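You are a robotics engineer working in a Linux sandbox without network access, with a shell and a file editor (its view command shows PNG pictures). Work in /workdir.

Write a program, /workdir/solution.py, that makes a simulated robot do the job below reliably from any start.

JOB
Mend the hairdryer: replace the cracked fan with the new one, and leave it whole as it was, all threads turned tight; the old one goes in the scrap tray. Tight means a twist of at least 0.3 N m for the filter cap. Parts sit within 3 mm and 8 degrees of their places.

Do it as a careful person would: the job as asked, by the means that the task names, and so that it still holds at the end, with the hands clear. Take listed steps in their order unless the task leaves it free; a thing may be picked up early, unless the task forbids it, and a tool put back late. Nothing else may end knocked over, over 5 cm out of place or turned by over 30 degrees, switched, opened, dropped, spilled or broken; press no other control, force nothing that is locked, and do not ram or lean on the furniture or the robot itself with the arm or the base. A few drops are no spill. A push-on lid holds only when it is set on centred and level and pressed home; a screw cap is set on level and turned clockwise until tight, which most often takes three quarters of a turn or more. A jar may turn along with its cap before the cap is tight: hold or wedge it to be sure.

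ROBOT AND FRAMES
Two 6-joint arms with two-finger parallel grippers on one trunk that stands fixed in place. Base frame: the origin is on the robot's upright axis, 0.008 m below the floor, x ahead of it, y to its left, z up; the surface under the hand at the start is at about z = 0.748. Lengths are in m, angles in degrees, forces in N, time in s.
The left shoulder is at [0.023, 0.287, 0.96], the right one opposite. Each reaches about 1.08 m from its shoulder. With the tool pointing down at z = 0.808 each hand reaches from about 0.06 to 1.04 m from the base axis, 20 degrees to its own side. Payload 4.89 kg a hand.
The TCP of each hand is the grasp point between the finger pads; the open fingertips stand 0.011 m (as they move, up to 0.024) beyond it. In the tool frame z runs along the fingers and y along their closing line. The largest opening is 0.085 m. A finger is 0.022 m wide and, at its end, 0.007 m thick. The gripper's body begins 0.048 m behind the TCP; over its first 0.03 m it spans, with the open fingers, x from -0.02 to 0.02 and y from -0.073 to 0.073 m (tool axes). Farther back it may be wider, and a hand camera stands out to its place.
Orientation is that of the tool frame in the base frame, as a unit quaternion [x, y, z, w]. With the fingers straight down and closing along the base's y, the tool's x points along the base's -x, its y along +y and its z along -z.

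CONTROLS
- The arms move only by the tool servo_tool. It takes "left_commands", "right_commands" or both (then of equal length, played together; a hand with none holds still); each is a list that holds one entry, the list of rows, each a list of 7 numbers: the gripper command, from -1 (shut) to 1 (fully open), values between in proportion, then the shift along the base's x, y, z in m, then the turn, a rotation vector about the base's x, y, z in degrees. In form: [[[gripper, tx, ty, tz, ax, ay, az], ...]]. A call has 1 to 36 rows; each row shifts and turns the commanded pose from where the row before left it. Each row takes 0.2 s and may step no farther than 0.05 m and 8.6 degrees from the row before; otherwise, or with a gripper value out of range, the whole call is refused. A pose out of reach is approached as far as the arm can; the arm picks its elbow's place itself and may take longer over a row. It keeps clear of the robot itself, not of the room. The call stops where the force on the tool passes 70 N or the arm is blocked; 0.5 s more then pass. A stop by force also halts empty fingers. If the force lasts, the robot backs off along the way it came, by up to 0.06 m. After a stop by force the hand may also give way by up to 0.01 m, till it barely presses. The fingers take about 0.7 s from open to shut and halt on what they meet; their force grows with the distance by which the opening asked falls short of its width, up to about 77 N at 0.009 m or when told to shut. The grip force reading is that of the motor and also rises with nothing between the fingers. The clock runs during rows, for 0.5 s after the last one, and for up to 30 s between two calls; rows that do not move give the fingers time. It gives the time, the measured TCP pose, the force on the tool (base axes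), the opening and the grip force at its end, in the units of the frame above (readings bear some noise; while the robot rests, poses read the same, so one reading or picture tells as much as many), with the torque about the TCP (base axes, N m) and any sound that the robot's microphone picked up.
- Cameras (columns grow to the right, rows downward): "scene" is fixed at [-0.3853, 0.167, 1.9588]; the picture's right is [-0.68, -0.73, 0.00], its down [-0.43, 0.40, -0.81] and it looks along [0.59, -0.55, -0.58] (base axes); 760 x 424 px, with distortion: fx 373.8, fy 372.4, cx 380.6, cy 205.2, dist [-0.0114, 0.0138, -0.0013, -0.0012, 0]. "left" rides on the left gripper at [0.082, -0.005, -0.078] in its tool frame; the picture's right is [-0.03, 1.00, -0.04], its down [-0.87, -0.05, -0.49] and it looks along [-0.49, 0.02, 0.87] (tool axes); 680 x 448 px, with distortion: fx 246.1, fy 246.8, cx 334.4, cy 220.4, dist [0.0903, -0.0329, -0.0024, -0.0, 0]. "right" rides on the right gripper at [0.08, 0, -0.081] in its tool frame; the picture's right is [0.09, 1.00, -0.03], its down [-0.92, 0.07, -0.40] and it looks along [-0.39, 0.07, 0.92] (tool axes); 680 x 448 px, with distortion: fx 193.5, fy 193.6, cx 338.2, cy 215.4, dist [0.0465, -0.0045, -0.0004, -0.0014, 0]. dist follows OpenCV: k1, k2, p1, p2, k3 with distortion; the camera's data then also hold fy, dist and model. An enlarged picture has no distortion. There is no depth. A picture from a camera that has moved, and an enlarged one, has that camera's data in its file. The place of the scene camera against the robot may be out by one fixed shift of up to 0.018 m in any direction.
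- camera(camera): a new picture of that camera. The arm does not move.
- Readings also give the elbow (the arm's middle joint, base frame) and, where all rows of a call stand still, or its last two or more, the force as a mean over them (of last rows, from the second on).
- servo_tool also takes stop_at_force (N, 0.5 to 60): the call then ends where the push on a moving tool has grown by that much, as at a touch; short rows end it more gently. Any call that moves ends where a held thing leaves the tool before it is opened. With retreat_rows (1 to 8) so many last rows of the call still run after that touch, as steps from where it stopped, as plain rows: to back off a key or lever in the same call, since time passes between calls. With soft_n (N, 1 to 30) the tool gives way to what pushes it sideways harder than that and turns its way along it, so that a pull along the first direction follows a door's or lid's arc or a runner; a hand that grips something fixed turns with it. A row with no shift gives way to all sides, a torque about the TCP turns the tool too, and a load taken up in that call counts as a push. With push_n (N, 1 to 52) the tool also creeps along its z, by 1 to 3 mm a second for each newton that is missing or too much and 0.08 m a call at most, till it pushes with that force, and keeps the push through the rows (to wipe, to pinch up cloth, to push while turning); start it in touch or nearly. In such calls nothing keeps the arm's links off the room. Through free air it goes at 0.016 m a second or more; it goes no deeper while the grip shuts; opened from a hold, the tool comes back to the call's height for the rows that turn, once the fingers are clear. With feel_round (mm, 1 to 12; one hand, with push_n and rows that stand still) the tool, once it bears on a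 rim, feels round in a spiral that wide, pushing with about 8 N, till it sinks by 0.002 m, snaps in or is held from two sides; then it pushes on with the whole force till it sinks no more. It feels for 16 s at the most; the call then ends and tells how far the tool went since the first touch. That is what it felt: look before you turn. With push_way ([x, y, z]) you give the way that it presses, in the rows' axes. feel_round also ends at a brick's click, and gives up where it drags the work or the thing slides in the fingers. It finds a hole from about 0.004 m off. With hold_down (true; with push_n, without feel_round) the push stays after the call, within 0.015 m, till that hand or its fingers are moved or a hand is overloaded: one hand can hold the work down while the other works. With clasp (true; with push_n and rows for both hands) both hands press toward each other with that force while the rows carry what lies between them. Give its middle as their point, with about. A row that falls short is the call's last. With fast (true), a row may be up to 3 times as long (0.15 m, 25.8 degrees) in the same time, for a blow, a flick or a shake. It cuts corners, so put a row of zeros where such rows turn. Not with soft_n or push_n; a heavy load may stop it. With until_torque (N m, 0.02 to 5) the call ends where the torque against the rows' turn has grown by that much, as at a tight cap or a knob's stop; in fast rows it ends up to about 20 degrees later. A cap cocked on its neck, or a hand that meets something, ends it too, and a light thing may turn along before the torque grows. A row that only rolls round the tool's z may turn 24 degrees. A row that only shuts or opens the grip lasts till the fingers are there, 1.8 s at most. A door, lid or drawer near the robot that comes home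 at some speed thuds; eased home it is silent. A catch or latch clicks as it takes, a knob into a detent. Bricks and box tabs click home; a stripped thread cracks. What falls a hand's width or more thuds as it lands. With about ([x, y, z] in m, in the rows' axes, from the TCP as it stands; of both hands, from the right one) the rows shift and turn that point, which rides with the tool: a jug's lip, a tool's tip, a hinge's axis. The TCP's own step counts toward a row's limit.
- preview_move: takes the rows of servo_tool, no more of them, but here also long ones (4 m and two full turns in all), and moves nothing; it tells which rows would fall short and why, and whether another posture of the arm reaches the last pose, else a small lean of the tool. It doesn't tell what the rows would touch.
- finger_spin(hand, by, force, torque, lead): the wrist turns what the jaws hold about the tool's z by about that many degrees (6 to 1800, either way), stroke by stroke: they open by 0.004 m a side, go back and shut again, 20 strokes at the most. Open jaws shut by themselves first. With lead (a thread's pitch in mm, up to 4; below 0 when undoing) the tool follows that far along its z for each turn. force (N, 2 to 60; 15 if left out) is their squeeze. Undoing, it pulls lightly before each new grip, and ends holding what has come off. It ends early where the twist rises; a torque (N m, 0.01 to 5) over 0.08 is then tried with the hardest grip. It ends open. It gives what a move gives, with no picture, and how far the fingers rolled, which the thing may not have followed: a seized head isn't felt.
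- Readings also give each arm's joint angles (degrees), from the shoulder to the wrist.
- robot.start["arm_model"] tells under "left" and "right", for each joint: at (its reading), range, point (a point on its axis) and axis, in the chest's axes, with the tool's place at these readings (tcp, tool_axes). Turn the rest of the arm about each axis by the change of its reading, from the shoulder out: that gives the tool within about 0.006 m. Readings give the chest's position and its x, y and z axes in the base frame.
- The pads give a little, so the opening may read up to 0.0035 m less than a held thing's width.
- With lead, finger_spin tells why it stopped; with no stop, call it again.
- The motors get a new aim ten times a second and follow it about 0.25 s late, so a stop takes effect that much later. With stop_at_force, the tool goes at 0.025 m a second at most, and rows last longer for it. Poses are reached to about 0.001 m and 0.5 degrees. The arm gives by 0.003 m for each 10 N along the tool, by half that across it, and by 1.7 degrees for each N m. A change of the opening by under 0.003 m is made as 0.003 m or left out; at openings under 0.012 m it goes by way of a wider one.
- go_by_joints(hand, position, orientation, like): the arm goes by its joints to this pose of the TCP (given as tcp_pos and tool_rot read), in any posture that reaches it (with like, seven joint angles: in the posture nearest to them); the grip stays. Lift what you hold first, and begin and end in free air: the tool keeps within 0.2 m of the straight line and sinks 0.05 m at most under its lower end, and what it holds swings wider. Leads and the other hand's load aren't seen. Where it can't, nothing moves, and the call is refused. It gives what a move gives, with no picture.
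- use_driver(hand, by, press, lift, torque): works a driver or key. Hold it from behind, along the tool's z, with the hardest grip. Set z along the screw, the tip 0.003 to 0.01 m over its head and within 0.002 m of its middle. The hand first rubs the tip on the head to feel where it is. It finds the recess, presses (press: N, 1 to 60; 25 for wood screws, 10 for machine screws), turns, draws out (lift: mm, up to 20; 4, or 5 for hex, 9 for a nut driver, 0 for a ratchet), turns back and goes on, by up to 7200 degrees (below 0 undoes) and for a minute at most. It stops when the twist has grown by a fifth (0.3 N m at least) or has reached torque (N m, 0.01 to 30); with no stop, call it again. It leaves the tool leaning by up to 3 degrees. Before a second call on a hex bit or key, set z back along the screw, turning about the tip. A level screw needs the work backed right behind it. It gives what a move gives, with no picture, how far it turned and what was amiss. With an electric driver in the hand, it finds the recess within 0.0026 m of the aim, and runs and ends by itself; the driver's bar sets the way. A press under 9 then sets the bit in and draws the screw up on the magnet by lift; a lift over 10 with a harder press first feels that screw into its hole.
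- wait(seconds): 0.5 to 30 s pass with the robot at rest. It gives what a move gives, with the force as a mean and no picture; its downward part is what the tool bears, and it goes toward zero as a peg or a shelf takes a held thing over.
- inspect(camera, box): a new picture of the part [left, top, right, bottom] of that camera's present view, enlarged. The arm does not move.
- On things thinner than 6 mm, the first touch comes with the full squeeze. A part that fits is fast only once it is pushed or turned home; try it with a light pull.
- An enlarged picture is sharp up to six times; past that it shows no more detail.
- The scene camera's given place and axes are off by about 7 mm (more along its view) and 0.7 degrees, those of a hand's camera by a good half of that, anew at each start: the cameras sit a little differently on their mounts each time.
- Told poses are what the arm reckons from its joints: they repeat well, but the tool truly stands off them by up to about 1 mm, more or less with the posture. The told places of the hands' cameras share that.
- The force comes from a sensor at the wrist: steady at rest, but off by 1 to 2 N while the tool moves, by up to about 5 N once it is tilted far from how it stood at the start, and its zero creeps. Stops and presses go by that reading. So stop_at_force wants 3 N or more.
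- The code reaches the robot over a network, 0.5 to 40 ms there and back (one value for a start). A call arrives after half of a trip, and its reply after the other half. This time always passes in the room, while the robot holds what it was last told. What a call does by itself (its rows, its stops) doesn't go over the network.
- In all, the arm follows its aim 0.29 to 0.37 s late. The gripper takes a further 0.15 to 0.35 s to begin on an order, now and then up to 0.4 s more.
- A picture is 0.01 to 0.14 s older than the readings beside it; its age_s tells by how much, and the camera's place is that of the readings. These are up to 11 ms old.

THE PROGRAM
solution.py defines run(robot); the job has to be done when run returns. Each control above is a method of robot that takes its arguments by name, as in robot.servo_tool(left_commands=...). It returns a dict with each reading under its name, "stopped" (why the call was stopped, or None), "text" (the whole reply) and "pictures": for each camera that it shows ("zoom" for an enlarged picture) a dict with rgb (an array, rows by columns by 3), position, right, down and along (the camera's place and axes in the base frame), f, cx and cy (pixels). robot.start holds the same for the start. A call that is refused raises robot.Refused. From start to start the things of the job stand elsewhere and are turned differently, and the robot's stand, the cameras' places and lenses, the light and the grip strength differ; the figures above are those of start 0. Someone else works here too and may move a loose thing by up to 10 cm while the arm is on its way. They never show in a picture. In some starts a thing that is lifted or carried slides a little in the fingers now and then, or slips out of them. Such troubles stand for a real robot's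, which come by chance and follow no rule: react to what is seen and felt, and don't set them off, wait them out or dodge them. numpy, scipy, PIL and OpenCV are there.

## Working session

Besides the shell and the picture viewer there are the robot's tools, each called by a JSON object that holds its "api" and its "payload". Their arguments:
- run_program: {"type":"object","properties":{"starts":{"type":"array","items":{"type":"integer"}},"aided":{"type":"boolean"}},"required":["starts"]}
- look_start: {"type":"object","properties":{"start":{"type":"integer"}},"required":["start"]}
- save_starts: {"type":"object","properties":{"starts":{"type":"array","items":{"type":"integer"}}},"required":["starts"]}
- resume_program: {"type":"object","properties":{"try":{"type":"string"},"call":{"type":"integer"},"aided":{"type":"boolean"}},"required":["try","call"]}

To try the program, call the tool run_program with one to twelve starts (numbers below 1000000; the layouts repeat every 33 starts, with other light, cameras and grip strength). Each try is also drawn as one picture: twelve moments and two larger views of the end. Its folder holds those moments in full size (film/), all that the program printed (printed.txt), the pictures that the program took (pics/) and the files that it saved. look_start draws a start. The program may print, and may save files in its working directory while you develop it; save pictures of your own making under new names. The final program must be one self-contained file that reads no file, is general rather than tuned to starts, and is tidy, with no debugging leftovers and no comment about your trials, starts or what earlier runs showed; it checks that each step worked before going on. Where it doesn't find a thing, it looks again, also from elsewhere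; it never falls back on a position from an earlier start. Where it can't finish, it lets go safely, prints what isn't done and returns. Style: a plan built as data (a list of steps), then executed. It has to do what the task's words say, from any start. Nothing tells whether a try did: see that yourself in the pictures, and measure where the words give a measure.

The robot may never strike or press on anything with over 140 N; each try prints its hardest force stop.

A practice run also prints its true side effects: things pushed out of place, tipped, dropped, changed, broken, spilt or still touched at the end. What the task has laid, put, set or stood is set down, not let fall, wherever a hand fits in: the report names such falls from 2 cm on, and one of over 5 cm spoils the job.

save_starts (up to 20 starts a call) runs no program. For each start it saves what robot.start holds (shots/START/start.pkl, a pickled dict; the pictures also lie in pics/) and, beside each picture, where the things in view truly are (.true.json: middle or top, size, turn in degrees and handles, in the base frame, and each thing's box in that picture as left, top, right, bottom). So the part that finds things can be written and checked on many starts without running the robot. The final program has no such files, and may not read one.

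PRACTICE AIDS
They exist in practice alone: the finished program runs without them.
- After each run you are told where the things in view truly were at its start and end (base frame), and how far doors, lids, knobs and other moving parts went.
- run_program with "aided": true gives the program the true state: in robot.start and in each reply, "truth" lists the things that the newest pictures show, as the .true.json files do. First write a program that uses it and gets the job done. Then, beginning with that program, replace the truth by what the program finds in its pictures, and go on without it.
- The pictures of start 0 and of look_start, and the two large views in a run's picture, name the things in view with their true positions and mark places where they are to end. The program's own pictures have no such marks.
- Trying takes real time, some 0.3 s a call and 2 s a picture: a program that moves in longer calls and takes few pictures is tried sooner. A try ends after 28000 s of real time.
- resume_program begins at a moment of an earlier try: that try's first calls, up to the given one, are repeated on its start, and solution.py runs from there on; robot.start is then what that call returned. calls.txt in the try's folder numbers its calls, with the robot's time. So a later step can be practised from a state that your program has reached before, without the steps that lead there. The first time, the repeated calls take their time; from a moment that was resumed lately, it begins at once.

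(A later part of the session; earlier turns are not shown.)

```bash
cd /workdir && cat build.sh && cat src/a_arm.py && ls src tmp runs | head -120
```

```text
#!/bin/sh
cd /workdir
if [ "$1" = final ]; then cat src/[a-z]_*.py > solution.py; else cat src/[a-z]_*.py tmp/dbg.py "$@" > solution.py; fi
python -c "import ast;ast.parse(open('/workdir/solution.py').read())" && wc -l solution.py
"""Replace the cracked fan of a hairdryer that stands, nozzle down, in a bench stand."""
import itertools
from dataclasses import dataclass, replace

import cv2
import numpy as np
from scipy import ndimage
from scipy.optimize import least_squares
from scipy.signal import fftconvolve
from scipy.spatial.distance import cdist
from scipy.spatial.transform import Rotation

UP = np.array([0.0, 0.0, 1.0])
FULL_OPENING = 0.085
TALLEST_THING = 0.26        # assumed for whatever the cameras cannot size up
SEEN_FROM_ABOVE = 0.18      # how far behind the dryer's axis the cameras can size things up
LONGEST_STRETCH = 0.806     # shoulder to wrist, with the elbow still a little bent
WIDEST_ROLL = 165.0
SHUT_TIP = np.array([0.0, 0.0, 0.024])          # tool frame: the middle of the shut fingertips
SHUT_CORNER = np.array([0.011, 0.0, 0.024])     # and their lower edge when the tool leans
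GIVE = 0.0003               # of the arm along the tool, for each newton
SURVEY_HEIGHT = 1.08
PITCHES = (0, 10, 20, 30)
AMPLE_ROOM = 0.022
JAW_PLAY = 0.014            # by which the open jaws are wider than a part
TURN_STEP = 8.0
THREAD_PITCH = 0.003
MOST_CAP_TURN = 1800.0
CAP_TWIST = 0.5             # N m; the job asks for 0.3 at least


class Failed(Exception):
    """A step did not have the effect that it should have had."""


class Slipped(Failed):
    """The part has left the fingers."""


def unit(v):
    return v / np.linalg.norm(v, axis=-1, keepdims=True)


def heading(degrees):
    """Level unit vector(s) at this angle from the base's x."""
    a = np.radians(degrees)
    return np.stack([np.cos(a), np.sin(a), np.zeros_like(a)], axis=-1)


def wrapped(degrees):
    return (degrees + 180.0) % 360.0 - 180.0


def at_height(point, z):
    return np.array([point[0], point[1], z])


def apart(a, b):
    """Distance as seen from above."""
    return np.linalg.norm(np.asarray(a)[..., :2] - np.asarray(b)[..., :2], axis=-1)


# --------------------------------------------------------------------------- arms

def tool_axes(yaw, pitch):
    """Tool frame(s) with a level closing line; the fingers lean by pitch toward the heading yaw."""
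    yaw, pitch = np.broadcast_arrays(np.asarray(yaw, float), np.radians(pitch))
    ahead, c, s = heading(yaw), np.cos(pitch)[..., None], np.sin(pitch)[..., None]
    return np.stack([-c * ahead - s * UP, heading(yaw + 90.0), s * ahead - c * UP], axis=-1)


def tip_length(opening):
    """How far the fingertips stand beyond the TCP."""
    return float(np.interp(opening, [0.0, 0.02, 0.04, 0.055, 0.07, 0.085], [0.024, 0.024, 0.022, 0.0197, 0.016, 0.011]))


def hand_balls(opening):
    """Balls (x, y, z, radius; tool frame) that cover fingers, gripper, camera and last wrist link."""
    half, tip = opening / 2, tip_length(opening)
    finger = [(half + 0.003, tip - 0.011, 0.010), (half + 0.008, tip - 0.030, 0.013),
              (half + 0.014, tip - 0.050, 0.018), (0.034 + 0.45 * half, -0.064, 0.021)]
    balls = [(0.0, side * y, z, r) for y, z, r in finger for side in (-1, 1)]
    balls += [(0.0, 0.0, -0.068, 0.024), (0.086, 0.0, -0.091, 0.031), (0.055, 0.0, -0.120, 0.026)]
    balls += [(0.0, 0.0, z, 0.042) for z in (-0.112, -0.15, -0.19, -0.23, -0.265)]
    return np.array(balls)


class Arm:
    """One arm: its readings, its kinematics and its plain moves."""

    def __init__(self, robot, name, readings):
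        self.robot, self.name, self.readings = robot, name, readings
        self.side = 1.0 if name == "left" else -1.0
        self.shoulder = np.add(robot.start["chest position"], robot.start["arm_model"][name]["point"][0])
        self.rest = np.r_[self.shoulder + [0.40, 0.0, 0.19], 0.0, 0.0]
        self.asked_opening = FULL_OPENING
        self.camera_shift = np.zeros(3)
        self.camera_turn = np.zeros(3)
        self.first_view = View(robot.start["pictures"][name], self)
        self.free_force, self.free_torque = self.force, self.read("torque")
        self.holds = None

    def read(self, what):
        return np.array(self.readings[f"{self.name}_{what}"], float)

    @property
    def position(self):
        return self.read("tcp_pos")

    @property
    def axes(self):
        return Rotation.from_quat(self.read("tool_rot")).as_matrix()

    @property
    def opening(self):
        return float(self.read("grip_width"))

    @property
    def force(self):
        return self.read("contact_force")

    @property
    def yaw(self):
        """The tool's heading, counted on past half a turn as the wrist joint counts it."""
        joints, closing = self.read("joint angles"), self.axes[:, 1]
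        by_joints = self.side * (joints[-1] - joints[0])
        return by_joints + wrapped(np.degrees(np.arctan2(-closing[0], closing[1])) - by_joints)

    @property
    def pitch(self):
        return np.degrees(np.arctan2(-self.axes[2, 0], -self.axes[2, 2]))

    @property
    def twist(self):
        """How hard the held thing resists being turned clockwise."""
        return self.read("torque")[2] - self.free_torque[2]

    @property
    def balls(self):
        return self.posture(self.position, self.yaw, self.pitch, self.opening)[1][0]

    def point(self, in_tool):
        return self.position + self.axes @ in_tool

    def bearing(self, points):
        """The heading from the shoulder to points."""
        return np.degrees(np.arctan2(points[..., 1] - self.shoulder[1], points[..., 0] - self.shoulder[0]))

    def raised(self, corner, z):
        """A pose (x, y, z, yaw, pitch) taken up toward z as far as the arm reaches."""
        corners = np.linspace(corner, np.r_[corner[:2], max(z, corner[2]), corner[3:]], 40)
        in_reach = self.posture(corners[:, :3], corner[3], corner[4], 0.0)[0]
        return corners[in_reach][-1] if in_reach.any() else corner

    def posture(self, position, yaw, pitch, opening):
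        """For n poses: whether each is in reach, and the balls (n, m, 4) that cover hand, wrist and forearm."""
        position = np.atleast_2d(position)
        yaw, pitch, _ = np.broadcast_arrays(yaw, pitch, position[:, 0])
        axes = tool_axes(yaw, pitch)
        along = axes[:, :, 2]
        wrist3 = position - 0.242 * along
        out = wrist3 - self.shoulder
        pan = np.degrees(np.arctan2(out[:, 1], out[:, 0])
                         + self.side * np.arcsin(np.clip(0.134 / apart(wrist3, self.shoulder), 0, 1)))
        across = heading(pan + 90.0)
        link = unit(np.cross(along, across))
        wrist2 = wrist3 - 0.1 * link
        wrist1 = wrist2 + self.side * 0.134 * across
        stretch = np.linalg.norm(wrist1 - self.shoulder, axis=1)
        line = unit(wrist1 - self.shoulder)
        foot = (stretch ** 2 + 0.425 ** 2 - 0.392 ** 2) / (2 * stretch)
        rise = np.sqrt(np.maximum(0.425 ** 2 - foot ** 2, 0.0))
        elbow = self.shoulder + foot[:, None] * line + rise[:, None] * np.cross(line, across)
        roll = np.degrees(np.arctan2(-np.sum(axes[:, :, 1] * link, 1), -np.sum(axes[:, :, 0] * link, 1)))
        roll = yaw - pan + wrapped(roll - (yaw - pan))
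        in_reach = ((stretch < LONGEST_STRETCH) & (stretch > 0.25) & (np.abs(roll) < WIDEST_ROLL)
                    & (np.abs(np.sum(along * across, 1)) < 0.85))
        hand = hand_balls(opening)
        links = [(wrist2 + wrist3) / 2, wrist2, (wrist1 + wrist2) / 2, wrist1]
        links += [wrist1 + t * (elbow - wrist1) for t in (0.12, 0.24, 0.36, 0.48)]
        centres = np.concatenate([position[:, None] + np.einsum("nij,mj->nmi", axes, hand[:, :3]),
                                  np.stack(links, axis=1)], axis=1)
        radii = np.broadcast_to(np.r_[hand[:, 3], [0.046] * len(links)], centres.shape[:2])
        return in_reach, np.concatenate([centres, radii[..., None]], axis=2)

    def play(self, steps, **options):
        """Play rows of (shift, turn) with the present grip; the reply of the last call made."""
        grip = float(np.clip(2 * self.asked_opening / FULL_OPENING - 1, -1, 1))
        rows = [[grip, *map(float, step)] for step in steps]
        for first in range(0, len(rows), 36):
            reply = self.robot.servo_tool(**{f"{self.name}_commands": [rows[first:first + 36]]}, **options)
            self.readings.update(reply)
            if self.holds and self.opening < self.holds.width - 0.004:
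                hold, self.holds = self.holds, None
                raise Slipped(f"the {hold.part.name} slipped out of the fingers")
            if reply["stopped"]:
                break
        return reply

    def stay(self, rows=2, **options):
        return self.play(np.zeros((rows, 6)), **options)

    def grip(self, opening):
        """Set the opening; what the sensor reads before the empty fingers close serves as its zero."""
        if opening < self.asked_opening and self.holds is None:
            self.stay(3)
            self.free_force, self.free_torque = self.force, self.read("torque")
        if opening != self.asked_opening:
            self.asked_opening = opening
            self.stay()

    def shift(self, by, step=0.03, **options):
        count = max(1, int(np.ceil(np.linalg.norm(by) / step)))
        return self.play([np.r_[np.asarray(by) / count, 0, 0, 0]] * count, **options)

    def follow(self, corners, step=0.03):
        """Go through poses (x, y, z, yaw, pitch) in straight lines; the wrist winds by way of the yaws in between."""
        path = [np.r_[self.position, self.yaw, self.pitch]]
        for corner in corners:
            way = corner - path[-1]
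            count = np.ceil(max(np.linalg.norm(way[:3]) / step, np.linalg.norm(way[3:]) / 7.5))
            if np.linalg.norm(way[:3]) > 0.0003 or np.linalg.norm(way[3:]) > 0.5:
                path += list(np.linspace(path[-1], corner, int(count) + 1)[1:])
        if len(path) > 1:
            path = np.array(path)
            frames = Rotation.from_matrix([self.axes, *tool_axes(path[1:, 3], path[1:, 4])])
            turns = (frames[1:] * frames[:-1].inv()).as_rotvec(degrees=True)
            stopped = self.play(np.hstack([np.diff(path[:, :3], axis=0), turns]))["stopped"]
            if stopped:
                raise Failed(stopped)

    def settle(self, position, yaw, pitch):
        """Take out what is left of the way to a pose."""
        for _ in range(3):
            self.follow([np.r_[position, yaw, pitch]], step=0.015)
        if np.linalg.norm(position - self.position) > 0.004:
            raise Failed(f"the {self.name} hand does not get to where it should")

    def touch_down(self, depth, force=4.0):
        """Go down by depth at most; whether the hand, or what it holds, met something."""
        return bool(self.shift(-depth * UP, step=0.0015, stop_at_force=force)["stopped"])

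    def contact_height(self, in_tool):
        """The height of what a point of the hand has just touched."""
        return self.point(in_tool)[2]

    def look(self, at=None, radius=None):
        """A picture from the hand's camera: the whole view, or a ball around a point, enlarged."""
        if at is None:
            return View(self.robot.camera(camera=self.name)["pictures"][self.name], self)
        first = self.first_view
        sight = first.sights(first.tcp + first.tool @ ((at - self.position) @ self.axes))
        u, v = first.pixels(sight + radius * np.vstack([np.eye(3), -np.eye(3)]))
        rows, columns = first.rgb.shape[:2]
        box = np.clip([u.min(), v.min(), u.max(), v.max()], [0, 0, 20, 20], [columns - 20, rows - 20, columns, rows])
        return View(self.robot.inspect(camera=self.name, box=box.astype(int).tolist())["pictures"]["zoom"], self)
runs:
003_start0
004_start0
005_start0
006_start0
007_start0
008_start0
009_start0
010_start0
011_start0
012_start0
013_start0
014_start0
015_start10
015_start15
015_start17
015_start18
015_start20
015_start25
015_start29
015_start30
015_start7
015_start9
016_start0
017_start0
018_start0
019_start0
020_start0
021_start1
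021_start10
021_start15
021_start2
021_start25
021_start3
021_start4
021_start5
021_start6
021_start7
021_start8
021_start9
022_start8

src:
a_arm.py
b_sight.py
c_bench.py
d_plan.py
e_job.py

tmp:
a.png
data.py
dbg.py
e1.py
e10.py
e2.py
e3.py
e4.py
e5.py
e6.py
e7.py
e8.py
e9.py
ed.py
lib.py
m_left_0.png
m_left_12.png
m_left_6.png
m_right_0.png
m_right_12.png
m_right_6.png
m_scene_0.png
m_scene_12.png
m_scene_6.png
meas.py
mont.py
off.py
ortho0.py
p1.py
show.py
t1.py
t10.py
t2.py
t3.py
t4.py
t5.py
t6.py
t7.py
t8.py
t9.py
tab.py
tab2.py
tab3.py
```

```bash
cd /workdir && cat src/b_sight.py src/c_bench.py
```

```text
# --------------------------------------------------------------------------- pictures

def brightness(rgb):
    return np.log(rgb.mean(axis=-1) + 8.0)


def warmth(rgb):
    """High on orange and brown, near zero on grey, low on red and teal."""
    red, green, blue = np.moveaxis(np.log(rgb + 12.0), -1, 0)
    return green - blue - 0.5 * np.abs(red - green)


def redness(rgb):
    return np.log((rgb[..., 0] + 10.0) / (rgb[..., 1:].max(axis=-1) + 10.0))


def tealness(rgb):
    return np.log((rgb[..., 1:].min(axis=-1) + 10.0) / (rgb[..., 0] + 10.0))


def disc(radius):
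    """Structuring element; the radius is in cells."""
    size = 2 * int(round(radius)) + 1
    return cv2.getStructuringElement(cv2.MORPH_ELLIPSE, (size, size))


class Grid:
    """Level raster: rows run along the base's x, columns along its y."""

    def __init__(self, middle, half_size, cell):
        self.cell = cell
        self.corner = np.asarray(middle)[:2] - half_size
        self.shape = tuple(np.round(2 * np.broadcast_to(half_size, 2) / cell).astype(int) + 1)

    def points(self, z):
        index = np.moveaxis(np.indices(self.shape), 0, -1)
        return np.dstack([self.corner + index * self.cell, np.full(self.shape, z)])

    def place(self, index, z):
        return at_height(self.corner + np.asarray(index) * self.cell, z)

    def index(self, points):
        return (np.asarray(points)[..., :2] - self.corner) / self.cell


class View:
    """A picture from a hand's camera, placed with that camera's latest calibration."""

    def __init__(self, picture, arm):
        self.picture, self.arm = picture, arm
        self.tcp, self.tool, self.opening = arm.position, arm.axes, arm.opening
        self.rgb = np.asarray(picture["rgb"], np.float32)
        self.told_axes = np.column_stack([picture["right"], picture["down"], picture["along"]])

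    @property
    def origin(self):
        return self.picture["position"] + self.tool @ self.arm.camera_shift

    @property
    def axes(self):
        return Rotation.from_rotvec(self.tool @ self.arm.camera_turn).as_matrix() @ self.told_axes

    def sights(self, points):
        """Lines of sight to points, in the camera's own frame."""
        return (points - self.origin) @ self.axes

    def pixels(self, sights):
        lens = self.picture
        depth = np.maximum(sights[..., 2], 1e-4)
        x, y = sights[..., 0] / depth, sights[..., 1] / depth
        k1, k2, p1, p2, k3 = np.zeros(5) if lens.get("dist") is None else lens["dist"]
        r2 = np.minimum(x * x + y * y, (lens["cx"] ** 2 + lens["cy"] ** 2) / lens["f"] ** 2)
        radial = 1 + r2 * (k1 + r2 * (k2 + r2 * k3))
        u = x * radial + 2 * p1 * x * y + p2 * (r2 + 2 * x * x)
        v = y * radial + 2 * p2 * x * y + p1 * (r2 + 2 * y * y)
        return lens["f"] * u + lens["cx"], lens.get("fy", lens["f"]) * v + lens["cy"]

    def meet(self, sights, point, normal=UP):
        """Where lines of sight meet a plane."""
        rays = sights @ self.axes.T
        return self.origin + rays * ((point - self.origin) @ normal / (rays @ normal))[..., None]

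    def sample(self, points):
        """The colours at a 2-D array of points, and which of the points lie inside the picture."""
        u, v = self.pixels(self.sights(points))
        inside = (u > 1) & (v > 1) & (u < self.rgb.shape[1] - 2) & (v < self.rgb.shape[0] - 2)
        u, v = (np.clip(a, -9, 9999).astype(np.float32) for a in (u, v))
        return cv2.remap(self.rgb, u, v, cv2.INTER_LINEAR, borderMode=cv2.BORDER_REPLICATE), inside

    def past_fingers(self, points):
        """Which points the gripper cannot hide."""
        eye, rays = (self.origin - self.tcp) @ self.tool, (points - self.origin) @ self.tool
        cross = eye + rays * ((eye[0] - 0.014) / np.maximum(-rays[..., :1], 1e-6))
        return (cross[..., 2] > tip_length(self.opening) + 0.004) | (np.abs(cross[..., 1]) > 0.085)

    def top_view(self, grid, z):
        """The picture laid out on a level plane, and where that is valid."""
        points = grid.points(z)
        rgb, inside = self.sample(points)
        return rgb, inside & self.past_fingers(points)


# --------------------------------------------------------------------------- round parts

@dataclass(frozen=True)
class Edge:
    """A circle on a part, across which a shade changes."""
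    radius: float
    height: float           # over the part's foot
    shade: object
    outward: int            # +1 where the shade rises outward, -1 where it falls
    half: int = 0           # +1: seen on the camera's side only, -1: on the far side only
    holes: float = 0.0      # radius of dark holes to be filled in beforehand

    def shades(self, rgb, cell):
        shades = self.shade(rgb).astype(np.float32)
        return cv2.morphologyEx(shades, cv2.MORPH_CLOSE, disc(self.holes // cell)) if self.holes else shades


@dataclass(frozen=True)
class Part:
    """A round part at nominal size."""
    name: str
    radius: float
    height: float
    tips_at: float          # height of the fingertips over its foot when it is held
    squeeze: float          # by which the opening asked is less than its width
    seat: float             # depth of its foot under the closed cap's top
    entry: float            # height over its seat of what it goes over
    proud: float            # by which it stands over its seat till it is pressed or screwed home
    edges: tuple


CAP = Part("filter cap", 0.0274, 0.054, 0.026, 0.012, 0.054, 0.050, 0.006,
           (Edge(0.0229, 0.054, brightness, -1, holes=0.0016),))
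GUARD = Part("fan guard", 0.0230, 0.039, 0.010, 0.006, 0.043, 0.023, 0.0,
             (Edge(0.0230, 0.0, warmth, -1, 1), Edge(0.0210, 0.028, warmth, 1, 1)))
OLD_FAN = Part("cracked fan", 0.0192, 0.019, 0.003, 0.012, 0.039, 0.011, 0.0,
               (Edge(0.0192, 0.016, warmth, -1, -1), Edge(0.0192, 0.0, warmth, -1, 1)))
NEW_FAN = Part("new fan", 0.0192, 0.019, 0.003, 0.006, 0.039, 0.011, 0.001,
               (Edge(0.0192, 0.016, brightness, -1, -1), Edge(0.0174, 0.016, brightness, 1, 1)))
USUAL_SCALE = 1.02
DRYER_HEIGHT = 0.178        # from the table to the closed cap's top
HANDLE_DEPTH = 0.063        # of the handle's top under the closed cap's top
TRAY_FLOOR, TRAY_RIM = 0.004, 0.028


def slopes(shades):
    """The direction in which the shade rises, as complex numbers of length near 1 on every clear edge."""
    down, right = np.gradient(cv2.GaussianBlur(shades, (0, 0), 0.9))
    return (down + 1j * right) / np.sqrt(down ** 2 + right ** 2 + 0.03 ** 2)


def ring_mean(field, radius, turns):
    """Round each cell, the mean of a complex field on a circle, unwound by so many turns (radius in cells)."""
    rows, columns = np.ogrid[-int(radius) - 3:int(radius) + 4, -int(radius) - 3:int(radius) + 4]
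    offsets = -rows - 1j * columns
    ring = np.exp(-0.5 * ((np.abs(offsets) - radius) / 0.6) ** 2)
    return fftconvolve(field, (ring / ring.sum() * np.exp(-1j * turns * np.angle(offsets))).astype(np.complex64), "same")


def part_match(views, grid, part, scale, foot_z):
    """For each cell, how well the pictures show the part standing upright there (about 1 at best)."""
    total, count = 0.0, 0.1 * len(views)
    for view, edge in itertools.product(views, part.edges):
        points = grid.points(foot_z + scale * edge.height)
        rgb, valid = view.sample(points)
        if len(views) > 1:
            valid &= view.past_fingers(points)
        field, radius = slopes(edge.shades(rgb, grid.cell)), scale * edge.radius / grid.cell
        match = ring_mean(field, radius, 1)
        if edge.half:
            side = edge.half * unit((view.origin - points)[..., :2] + 1e-9) @ [1.0, 1.0j]
            match = match + (ring_mean(field, radius, 0) / side + ring_mean(field, radius, 2) * side) / 2
        total, count = total + edge.outward * match.real * valid, count + valid
    return total / count


def peaks(score, count, spacing):
    """Indices of the highest local maxima, best first."""
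    tops = np.argwhere((score == ndimage.maximum_filter(score, spacing)) & (score > 0.1))
    return tops[np.argsort(-score[tuple(tops.T)])[:count]]


def likely_feet(view, part, scale, near, within, count=1):
    """The places around near where one picture best shows the part standing upright."""
    cell = max(0.0004, 1.2 * np.linalg.norm(near - view.origin) / view.picture["f"])
    grid = Grid(near, within + 1.3 * part.radius, cell)
    score = part_match([view], grid, part, scale, near[2]) * (apart(grid.points(0.0), near) <= within)
    return [grid.place(index, near[2]) for index in peaks(score, count, int(0.01 / cell))]


def trace_edge(view, edge, scale, foot, band, axis=UP):
    """Lines of sight to the edge within band of where it is expected, and how many were looked for."""
    cell, radius = 0.0001, scale * edge.radius
    first = unit(np.cross(axis, [0.0, 1.0, 0.0]))
    angles = np.arange(0.0, 2 * np.pi, cell / radius)
    outward = np.outer(np.cos(angles), first) + np.outer(np.sin(angles), np.cross(axis, first))
    offsets = np.arange(-band - 0.004, band + 0.004, cell)
    centre = foot + scale * edge.height * axis
    rgb, inside = view.sample(centre + outward[:, None] * (radius + offsets)[None, :, None])
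    blur = max(2.0, 0.8 * np.linalg.norm(centre - view.origin) / view.picture["f"] / cell)
    rise = edge.outward * blur * ndimage.gaussian_filter(edge.shades(rgb, cell), (3.0, blur), order=(0, 1))
    spokes = np.linspace(0, len(angles), 120, endpoint=False).astype(int)
    spokes = spokes[edge.half * outward[spokes] @ (view.origin - centre) >= 0.0]
    rise = np.where(inside & (np.abs(offsets) <= band), rise, 0.0)[spokes]
    found = offsets[rise.argmax(axis=1)]
    clear = (rise.max(axis=1) > 0.025) & (np.abs(found) < band - cell)
    points = centre + outward[spokes] * (radius + found)[:, None]
    return view.sights(points[clear]), len(spokes)


def edge_misses(view, sights, edge, scale, foot, axis=UP):
    """How far traced points lie off the edge of a part with this foot and axis."""
    centre = foot + scale * edge.height * axis
    return np.linalg.norm(view.meet(sights, centre, axis) - centre, axis=-1) - scale * edge.radius


@dataclass
class Sighting:
    foot: np.ndarray
    axis: np.ndarray
    match: float            # share of the part's edges that the picture shows

    @property
    def tilt(self):
        return np.degrees(np.arccos(self.axis[2]))


def fit_part(view, part, scale, foot, free_height=False, hinge=None, axis=UP):
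    """Fit the part's edges to one picture: its place on the level, and if asked its height and its tilt about hinge."""
    free = np.array([True, True, free_height, hinge is not None])
    hinge = np.zeros(3) if hinge is None else hinge

    def posed(values):
        change = np.zeros(4)
        change[free] = values
        return foot + change[:3], Rotation.from_rotvec(hinge * change[3] / part.radius).apply(axis)

    def misses(values):
        return np.concatenate([edge_misses(view, sights, edge, scale, *posed(values))
                               for edge, (sights, _) in zip(part.edges, traces)])

    values = np.zeros(free.sum())
    for band in (0.0025, 0.0014, 0.0008):
        place, direction = posed(values)
        traces = [trace_edge(view, edge, scale, place, band, direction) for edge in part.edges]
        if sum(len(sights) for sights, _ in traces) < 20:
            return Sighting(foot, axis, 0.0)
        values = least_squares(misses, values, loss="cauchy", f_scale=band / 6, bounds=(-0.02, 0.02),
                               x_scale=0.001, gtol=None).x
    match = np.sum(np.abs(misses(values)) < 0.0004) / sum(count for _, count in traces)
    return Sighting(*posed(values), match)


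def handle_heading(views, top, scale):
    """The way the teal handle points from the dryer's axis, and how teal that strip is (0 to 1)."""
    angles = np.arange(-180.0, 180.0, 0.5)
    along, across = (a.ravel() for a in np.meshgrid(np.linspace(0.04, 0.118, 20), np.linspace(-0.016, 0.016, 13)))
    strips = top + scale * (heading(angles)[:, None] * along[:, None] + heading(angles + 90)[:, None] * across[:, None]
                            - (HANDLE_DEPTH + 0.015) * UP)
    teal, seen = 0.0, len(along)
    for view in views:
        rgb, inside = view.sample(strips)
        valid = inside & view.past_fingers(strips)
        teal, seen = teal + np.sum((tealness(rgb) > 0.3) & valid, axis=1), seen + valid.sum(axis=1)
    share = ndimage.gaussian_filter1d(teal / seen, 3, mode="wrap")
    return angles[share.argmax()], share.max()


def find_dryer(views, middle):
    """The middle of the cap's top: a light disc in a dark rim with a teal handle below it. None if not seen."""
    grid = Grid(middle, np.array([0.24, 0.36]), 0.002)
    heights = np.arange(0.885, 0.965, 0.006)
    score = np.stack([part_match(views, grid, CAP, USUAL_SCALE, z - USUAL_SCALE * CAP.height) for z in heights], axis=-1)
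    tops = [(grid.place(index[:2], heights[index[2]]), score[tuple(index)]) for index in peaks(score, 8, 15)]
    rated = [(ring * handle_heading(views, top, USUAL_SCALE)[1], top) for top, ring in tops]
    rating, top = max(rated, key=lambda pair: pair[0], default=(0.0, None))
    return top if rating > 0.12 else None


def calibrate_camera(arm, views, top, scale, cap_known):
    """Set the camera's true place on its hand from pictures of the cap. Gives the middle of the cap's top."""
    edge, traced = CAP.edges[0], []
    for view in views:
        fits = [fit_part(view, CAP, scale, foot, free_height=True)
                for lift in (-0.006, 0.0, 0.006)
                for foot in likely_feet(view, CAP, scale, top + (lift - scale * CAP.height) * UP, 0.014)]
        best = max(fits, key=lambda fit: fit.match, default=None)
        if best and best.match > 0.6:
            traced.append((view, trace_edge(view, edge, scale, best.foot, 0.0008)[0]))
    if len(traced) < len(views) - 1:
        raise Failed(f"the {arm.name} camera does not see the filter cap clearly")

    def applied(values):
        arm.camera_shift, arm.camera_turn = values[:3] * 0.003, values[3:6] * 0.005
        return top if cap_known else top + 0.02 * np.r_[values[6:], 0.0]

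    def misses(values):
        foot = applied(values) - scale * CAP.height * UP
        return np.concatenate([edge_misses(view, sights, edge, scale, foot) / 0.0002 for view, sights in traced]
                              + [np.tile(0.3 * values, 60)])

    return applied(least_squares(misses, np.zeros(8), loss="soft_l1").x)


# --------------------------------------------------------------------------- the table and what stands on it

def grown(mask, radius):
    return cv2.dilate(mask.astype(np.uint8), disc(radius)) > 0


def opened(mask, radius):
    return cv2.morphologyEx(mask.astype(np.uint8), cv2.MORPH_OPEN, disc(radius)) > 0


def hull(cells, grid):
    outline = cv2.convexHull(cells[:, ::-1].astype(np.int32))
    return cv2.fillConvexPoly(np.zeros(grid.shape, np.uint8), outline, 1) > 0


def large_patches(mask, grid, within=True):
    """The connected patches of a mask that have a palm's area or more within another mask."""
    labels, count = ndimage.label(mask)
    return (np.bincount(labels[mask & within], minlength=count + 1) * grid.cell ** 2 > 0.003)[labels]


def bare_table(views, grid, table_z, dryer):
    """Where each picture shows bare table top, where each is valid, and how far the table reaches."""
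    tops, valid = zip(*(view.top_view(grid, table_z) for view in views))
    valid = np.array(valid)
    logs = np.array([cv2.GaussianBlur(np.log(top + 8.0), (0, 0), 1.1) for top in tops])
    slope = np.sqrt(np.mean(np.sum(np.square(np.gradient(logs, axis=(1, 2))), axis=0), axis=-1))
    around = valid & (apart(grid.points(0.0), dryer) < 0.2)
    plain = np.array([s < max(0.008, 3.2 * np.percentile(s[a], 20)) if a.sum() > 500 else s < 0.008
                      for s, a in zip(slope, around)]) & valid
    same_camera = np.array([[a.arm is b.arm for b in views] for a in views])
    change = np.array([log - np.median(logs[same][(plain & around)[same]], axis=0)
                       for log, same in zip(logs, same_camera)])
    light = change.mean(axis=-1)
    plain &= (np.abs(light + 0.05) < 0.4) & (np.abs(change - light[..., None]).max(axis=-1) < 0.06)
    plain = np.array([opened(mask, 2) for mask in plain])
    surely = large_patches(opened(plain.sum(axis=0) >= np.maximum(0.5 * valid.sum(axis=0), 3), 4), grid)
    extent = hull(np.argwhere(surely), grid)
    bare = [grown(large_patches(mask & grown(extent, 6), grid, surely), 1) for mask in plain]
    return np.array(bare), valid, extent


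def carve_heights(views, grid, table_z, dryer):
    """The height of whatever stands on each cell of the table, and where the table is bare.

    Space that a camera looks through onto bare table is empty; what is left stands on the table.
    """
    bare, valid, extent = bare_table(views, grid, table_z, dryer)
    table = bare.sum(axis=0) >= 2
    hidden = valid & ~bare & ~grown(~table, 2)
    cells = np.argwhere(extent)
    standing = ~grown(~hull(np.vstack([cells, cells + [grid.shape[0], 0]]), grid), 4) & ~table
    heights = np.zeros(grid.shape)
    for height in np.arange(0.01, TALLEST_THING + 0.001, 0.01):
        heights[opened(standing, 1)] = height
        empty, solid = np.zeros(grid.shape), np.zeros(grid.shape)
        for view, sees, hides in zip(views, bare, hidden):
            spread = (view.origin[2] - table_z) / (view.origin[2] - table_z - height)
            row, column = grid.index(view.origin) * (1 - spread)
            onto_table = np.array([[spread, 0.0, column], [0.0, spread, row]])
            for votes, mask in ((empty, sees), (solid, hides)):
                votes += cv2.warpAffine(mask.astype(np.uint8), onto_table, grid.shape[::-1],
                                        flags=cv2.INTER_NEAREST | cv2.WARP_INVERSE_MAP)
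        standing &= empty <= solid / 4
    return heights, table


@dataclass
class Block:
    """An upright box with rounded corners (or a cylinder) that stands on the table; hollow: its wall alone."""
    top: np.ndarray
    radius: float = 0.0
    half_size: tuple = (0.0, 0.0)
    yaw: float = 0.0
    hollow: bool = False

    def outside(self, points):
        """How far points lie outside the outline as seen from above; negative inside."""
        local = np.abs((points - self.top) @ heading(np.array([self.yaw, self.yaw + 90.0])).T) - self.half_size
        return np.linalg.norm(np.maximum(local, 0.0), axis=-1) + np.minimum(local.max(axis=-1), 0.0) - self.radius

    def distance(self, points):
        beside, above = self.outside(points), np.maximum(points[..., 2] - self.top[2], 0.0)
        return np.hypot(beside if self.hollow else np.maximum(beside, 0.0), above)


def round_tops(views, grid, table_z):
    """Tall round things, found by their lids: these show where clear or table-grey walls do not."""
    heights, radii = np.arange(0.13, TALLEST_THING, 0.006), np.arange(0.02, 0.064, 0.0025)
    best, best_radius, blocks = [], [], []
    for height in heights:
        field, seen = 0.0, 1.5
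        for view in views:
            rgb, valid = view.top_view(grid, table_z + height)
            field, seen = field + slopes(brightness(rgb)) ** 2 * valid, seen + valid
        rings = np.array([ring_mean((field / seen).astype(np.complex64), r / grid.cell, 2).real for r in radii])
        best.append(rings.max(axis=0))
        best_radius.append(radii[rings.argmax(axis=0)])
    best, best_radius = np.dstack(best), np.dstack(best_radius)
    nearby = ndimage.maximum_filter(best, (5, 5, 1))
    for row, column, level in peaks(best * (best > 0.3), 12, 21):
        top = grid.place((row, column), table_z + heights[nearby[row, column] > 0.22].max())
        radius = best_radius[row, column, level]
        lid, knob = Block(top + 0.005 * UP, radius + 0.004), Block(top + 0.75 * radius * UP, 0.4 * radius)
        blocks += [lid, knob] if radius > 0.04 else [lid]
    return blocks


def find_tray(views, grid, table_z):
    """The red patch of a tray's size, or None."""
    red, seen = 0.0, 0.0
    for view in views:
        rgb, valid = view.top_view(grid, table_z + 0.7 * TRAY_RIM)
        red, seen = red + ((redness(rgb) > 0.28) & valid), seen + valid
    labels, count = ndimage.label(opened(ndimage.binary_fill_holes(red > 0.45 * seen), 0.004 / grid.cell))
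    for label in range(1, count + 1):
        cells = np.argwhere(labels == label).astype(np.float32)
        middle, size, yaw = cv2.minAreaRect(cells)
        if 0.075 < min(size) * grid.cell and max(size) * grid.cell < 0.15 and len(cells) > 0.6 * size[0] * size[1]:
            return Block(grid.place(middle, table_z + TRAY_RIM), 0.0, np.array(size) * grid.cell / 2 - 0.003, yaw, True)
    return None


class Bench:
    """What is known of the table, the dryer in its stand, the tray, the parts and the other things around them."""

    def __init__(self, views, top, table_z):
        self.top, self.table_z = top, table_z
        self.scale = (top[2] - table_z) / DRYER_HEIGHT
        self.heading = handle_heading(views, top, self.scale)[0]
        self.feet = {part: self.seat(part) for part in (CAP, GUARD, OLD_FAN)}
        self.grid = Grid(top, np.array([0.32, 0.5]), 0.0025)
        self.tray = find_tray(views, self.grid, table_z)
        if self.tray is None:
            raise Failed("the scrap tray is not to be seen")
        self.plate = self.dryer_block(0.0395, 0.167, half_size=(0.0845, 0.045))
        self.dryer = [self.dryer_block(0.0, 0.058, 0.031), self.dryer_block(0.0, 0.028, 0.025),
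                      self.dryer_block(0.0725, HANDLE_DEPTH - 0.004, half_size=(0.0725, 0.024))]
        self.heights, self.bare = carve_heights(views, self.grid, table_z, top)
        for block in round_tops(views, Grid(top, np.array([0.22, 0.32]), 0.0025), table_z):
            if apart(block.top, top) > 0.07:
                self.heights = np.maximum(self.heights, self.cells_of(block) * (block.top[2] - table_z))
        beyond = (self.grid.points(0.0) - top) @ heading(self.heading) - SEEN_FROM_ABOVE
        self.heights = np.maximum(self.heights, np.clip(3 * beyond, 0.0, TALLEST_THING))
        self.bare &= self.heights == 0
        self.distances = None
        self.account_for(self.cells_of(self.plate, 0.028) | self.cells_of(self.tray, 0.035))

    def dryer_block(self, along, depth, radius=0.0, half_size=(0.0, 0.0)):
        top = self.top + self.scale * (along * heading(self.heading) - depth * UP)
        return Block(top, self.scale * radius, self.scale * np.array(half_size), self.heading)

    def part_block(self, part):
        return Block(self.feet[part] + self.scale * part.height * UP, self.scale * part.radius)

    def cells_of(self, block, margin=0.0):
        return block.outside(self.grid.points(0.0)) < margin

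    def seat(self, part):
        return self.top - self.scale * part.seat * UP

    def tray_places(self):
        """Places on the tray's floor, and how well each is liked: the nearer its middle, the better."""
        places = Grid(self.tray.top, 0.016, 0.008).points(self.table_z + TRAY_FLOOR).reshape(-1, 3)
        return places, -0.2 * apart(places, self.tray.top)

    def over_table(self, points):
        table = hull(np.argwhere(self.bare), self.grid)
        return ndimage.map_coordinates(table, self.grid.index(points).T, order=0) & (apart(points, self.top) < 0.36)

    def on_dryer(self, part):
        return part in self.feet and apart(self.feet[part], self.top) < 0.01

    def account_for(self, cells):
        """Strike cells from the map of unknown things, as what stands there (and shades the table) is known."""
        self.heights[cells] = 0.0
        coarse = ndimage.maximum_filter(self.heights, 2)[::2, ::2]
        levels = np.arange(0.0, TALLEST_THING + 0.1, 2 * self.grid.cell)
        free = (levels > coarse[..., None]) | (coarse[..., None] == 0)
        self.distances = ndimage.distance_transform_edt(free, sampling=2 * self.grid.cell)

    def clearance(self, balls, touching=False):
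        """For each set of balls, the narrowest gap. With touching, the fingers may come up to the dryer."""
        centres, radii = balls[..., :3], balls[..., 3]
        above = centres[..., 2] - self.table_z
        index = np.dstack([self.grid.index(centres), above / self.grid.cell]) / 2
        others = [ndimage.map_coordinates(self.distances, np.moveaxis(index, -1, 0), order=1, mode="nearest"),
                  self.tray.distance(centres), self.plate.distance(centres)]
        dryer = [block.distance(centres) for block in self.dryer]
        for part in self.feet:
            (dryer if self.on_dryer(part) else others).append(self.part_block(part).distance(centres))
        near, far = ([above] + dryer, others) if touching else ([above], others + dryer)
        gaps = np.minimum(np.min(far, axis=0), np.where(radii < 0.02, np.inf, np.min(near, axis=0)))
        return np.min(gaps - radii, axis=-1)
```

```bash
cd /workdir && cat src/d_plan.py
```

```text
# --------------------------------------------------------------------------- poses and routes

@dataclass
class Pose:
    """A pose that brings some point of a hand to aim; the score is mostly the room that it leaves."""
    arm: Arm
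    aim: np.ndarray
    position: np.ndarray
    yaw: float
    pitch: float
    score: float


def best_of(poses, purpose):
    best = max(filter(None, poses), key=lambda pose: pose.score, default=None)
    if best is None:
        raise Failed(f"no hand has room to {purpose}")
    return best


def together(pose, *others):
    """The first pose, scored as the weakest of several that are all needed; None if one is missing."""
    poses = (pose, *others)
    return replace(pose, score=min(p.score for p in poses) + 0.1 * sum(p.score for p in poses)) if all(poses) else None


def hand_gaps(balls, other_balls):
    """For each set of balls, how much room it leaves to the other hand."""
    between = np.min(cdist(balls[..., :3].reshape(-1, 3), other_balls[:, :3]) - other_balls[:, 3], axis=1)
    return np.min(between.reshape(balls.shape[:2]) - balls[..., 3], axis=1) - 0.01


class Planner:
    """Chooses poses and routes that keep the hands off everything on the bench and off each other."""

    def __init__(self, arms, bench):
        self.arms, self.bench = arms, bench

    def room(self, arm, positions, yaw, pitch, opening, touching=False, other_balls=None):
        """The narrowest gap in each pose; minus infinity where it is out of reach."""
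        in_reach, balls = arm.posture(positions, yaw, pitch, opening)
        gaps = np.where(in_reach, self.bench.clearance(balls, touching), -np.inf)
        return gaps if other_balls is None else np.minimum(gaps, hand_gaps(balls, other_balls))

    def pose(self, arm, pitch, aims, point, opening, liking=0.0, turned=0.0, headroom=0.06, **around):
        """The best pose that brings a point of the hand (tool frame) to one of the aims, or None."""
        turns = np.arange(-150.0, 151.0, 10.0)
        aims = np.atleast_2d(aims)
        which, turn = (a.ravel() for a in np.meshgrid(np.arange(len(aims)), turns))
        yaws = arm.bearing(aims[which]) + turn
        positions = aims[which] - tool_axes(yaws, pitch) @ point
        gaps = self.room(arm, positions, yaws, pitch, opening, **around)
        gaps[~arm.posture(positions + headroom * UP, yaws, pitch, opening)[0]] = -np.inf
        score = (np.minimum(gaps, AMPLE_ROOM) + 0.05 * np.minimum(gaps, 2 * AMPLE_ROOM) - 0.0002 * abs(pitch)
                 - 0.00002 * np.abs(turn - turned) + np.broadcast_to(liking, len(aims))[which])
        best = np.where(gaps > 0.0, score, -np.inf).argmax()
        return Pose(arm, aims[which[best]], positions[best], yaws[best], pitch, score[best]) if gaps[best] > 0 else None

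    def viewpoint(self, arms, aim, distance, turned=0.0):
        return best_of((self.pose(arm, pitch, aim, distance * UP, FULL_OPENING, turned=turned, headroom=0.02)
                        for arm in arms for pitch in ([arm.holds.pitch] if arm.holds else PITCHES + (40, 50))), "look")

    def stroke(self, arm, aim, point, opening):
        """The poses at both ends of the upright hand's best turning stroke, the lower yaw first."""
        turns = np.arange(-144.0, 145.0, TURN_STEP)
        yaws, positions = arm.bearing(aim) + turns, np.tile(aim + point, (len(turns), 1))
        gaps = np.minimum(self.room(arm, positions, yaws, 0.0, opening, touching=True), AMPLE_ROOM)
        gaps[(gaps <= 0) | ~arm.posture(positions + 0.04 * UP, yaws, 0.0, opening)[0]] = -np.inf
        score, *ends = max((gaps[first:first + rows + 1].min() + 0.001 * rows - 0.1 * apart(arm.shoulder, aim)
                            - 0.00001 * abs(turns[first] + turns[first + rows]), first, first + rows)
                           for rows in (6, 10, 15) for first in range(len(turns) - rows))
        return [Pose(arm, aim, positions[end], yaws[end], 0.0, score) for end in ends]

    def parking_places(self, part):
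        """Places on bare table, and how well each is liked: roomy, away from the other parts, near the dryer."""
        bench = self.bench
        free = bench.bare & ~bench.cells_of(bench.tray, 0.01) & ~bench.cells_of(bench.plate, 0.01)
        spare = ndimage.distance_transform_edt(free)[::6, ::6] * bench.grid.cell - bench.scale * part.radius
        places = bench.grid.points(bench.table_z)[::6, ::6]
        from_parts = np.min([np.full(spare.shape, 0.11)] + [apart(places, foot) for foot in bench.feet.values()], axis=0)
        liking = 0.4 * np.minimum(spare, 0.03) + 0.4 * from_parts - 0.04 * apart(places, bench.top) - 0.05
        usable = (spare > 0.004) & (from_parts > 0.065) & (apart(places, bench.top) < 0.32)
        if not usable.any():
            raise Failed(f"the table has no free place for the {part.name}")
        return places[usable], liking[usable]

    def route(self, arm, position, yaw, pitch):
        """Corners (x, y, z, yaw, pitch) of a way up, across and down, no higher and no longer than need be."""
        start, end = np.r_[arm.position, arm.yaw, arm.pitch], np.r_[position, yaw, pitch]
        levels = np.arange(min(start[2], end[2]), self.bench.table_z + 0.45, 0.015)
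        detours = [np.zeros(5)] + [np.r_[size * heading(angle), 0, 0] for size in (0.07, 0.15, 0.25)
                                   for angle in np.arange(0.0, 360.0, 60.0)]
        best_gap, best = 0.002, None
        for z, detour in sorted(itertools.product(levels, detours), key=lambda way: way[0] + np.linalg.norm(way[1])):
            corners = [start, *(arm.raised(corner, z) for corner in (start, (start + end) / 2 + detour, end)), end]
            gap = self.route_gap(arm, corners)
            if gap > best_gap + 0.002:
                best_gap, best = gap, corners[1:]
            if gap >= AMPLE_ROOM:
                break
        if best is None:
            raise Failed(f"the {arm.name} hand has no free way")
        return best

    def route_gap(self, arm, corners):
        """The narrowest gap along a route. Straight up from a pose, nothing but the other hand can be in the way."""
        path = np.vstack([np.linspace(a, b, count) for a, b, count in zip(corners, corners[1:], (8, 30, 30, 8))])
        in_reach, balls = arm.posture(path[:, :3], path[:, 3], path[:, 4], arm.opening)
        if not in_reach[8:-8].all():
            return -np.inf
        gaps = hand_gaps(balls, next(other.balls for other in self.arms if other is not arm)) + 0.008
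        on_bench = self.bench.clearance(balls)
        if arm.holds:
            feet = path[:, :3] + tool_axes(path[:, 3], path[:, 4]) @ arm.holds.foot
            rim = feet[:, None] + arm.holds.width / 2 * heading(np.arange(0.0, 360.0, 45.0))
            on_bench = np.minimum(on_bench, self.bench.clearance(np.dstack([rim, np.zeros(rim.shape[:2])])))
        gaps[8:-8] = np.minimum(gaps, on_bench)[8:-8]
        from_ends = cdist(path[:, :3], path[[0, -1], :3]).min(axis=1)
        return np.min(gaps * np.interp(from_ends, [0.01, 0.05], [2.5, 1.0]))

    def travel(self, pose, above=0.0):
        arm, position = pose.arm, pose.position + above * UP
        if apart(position, arm.position) > 0.01 or abs(pose.yaw - arm.yaw) + abs(pose.pitch - arm.pitch) > 15:
            up, *across, down = self.route(arm, position, pose.yaw, pose.pitch)
            for leg in ([up], across, [down]):
                arm.follow(leg)
        arm.settle(position, pose.yaw, pose.pitch)
```

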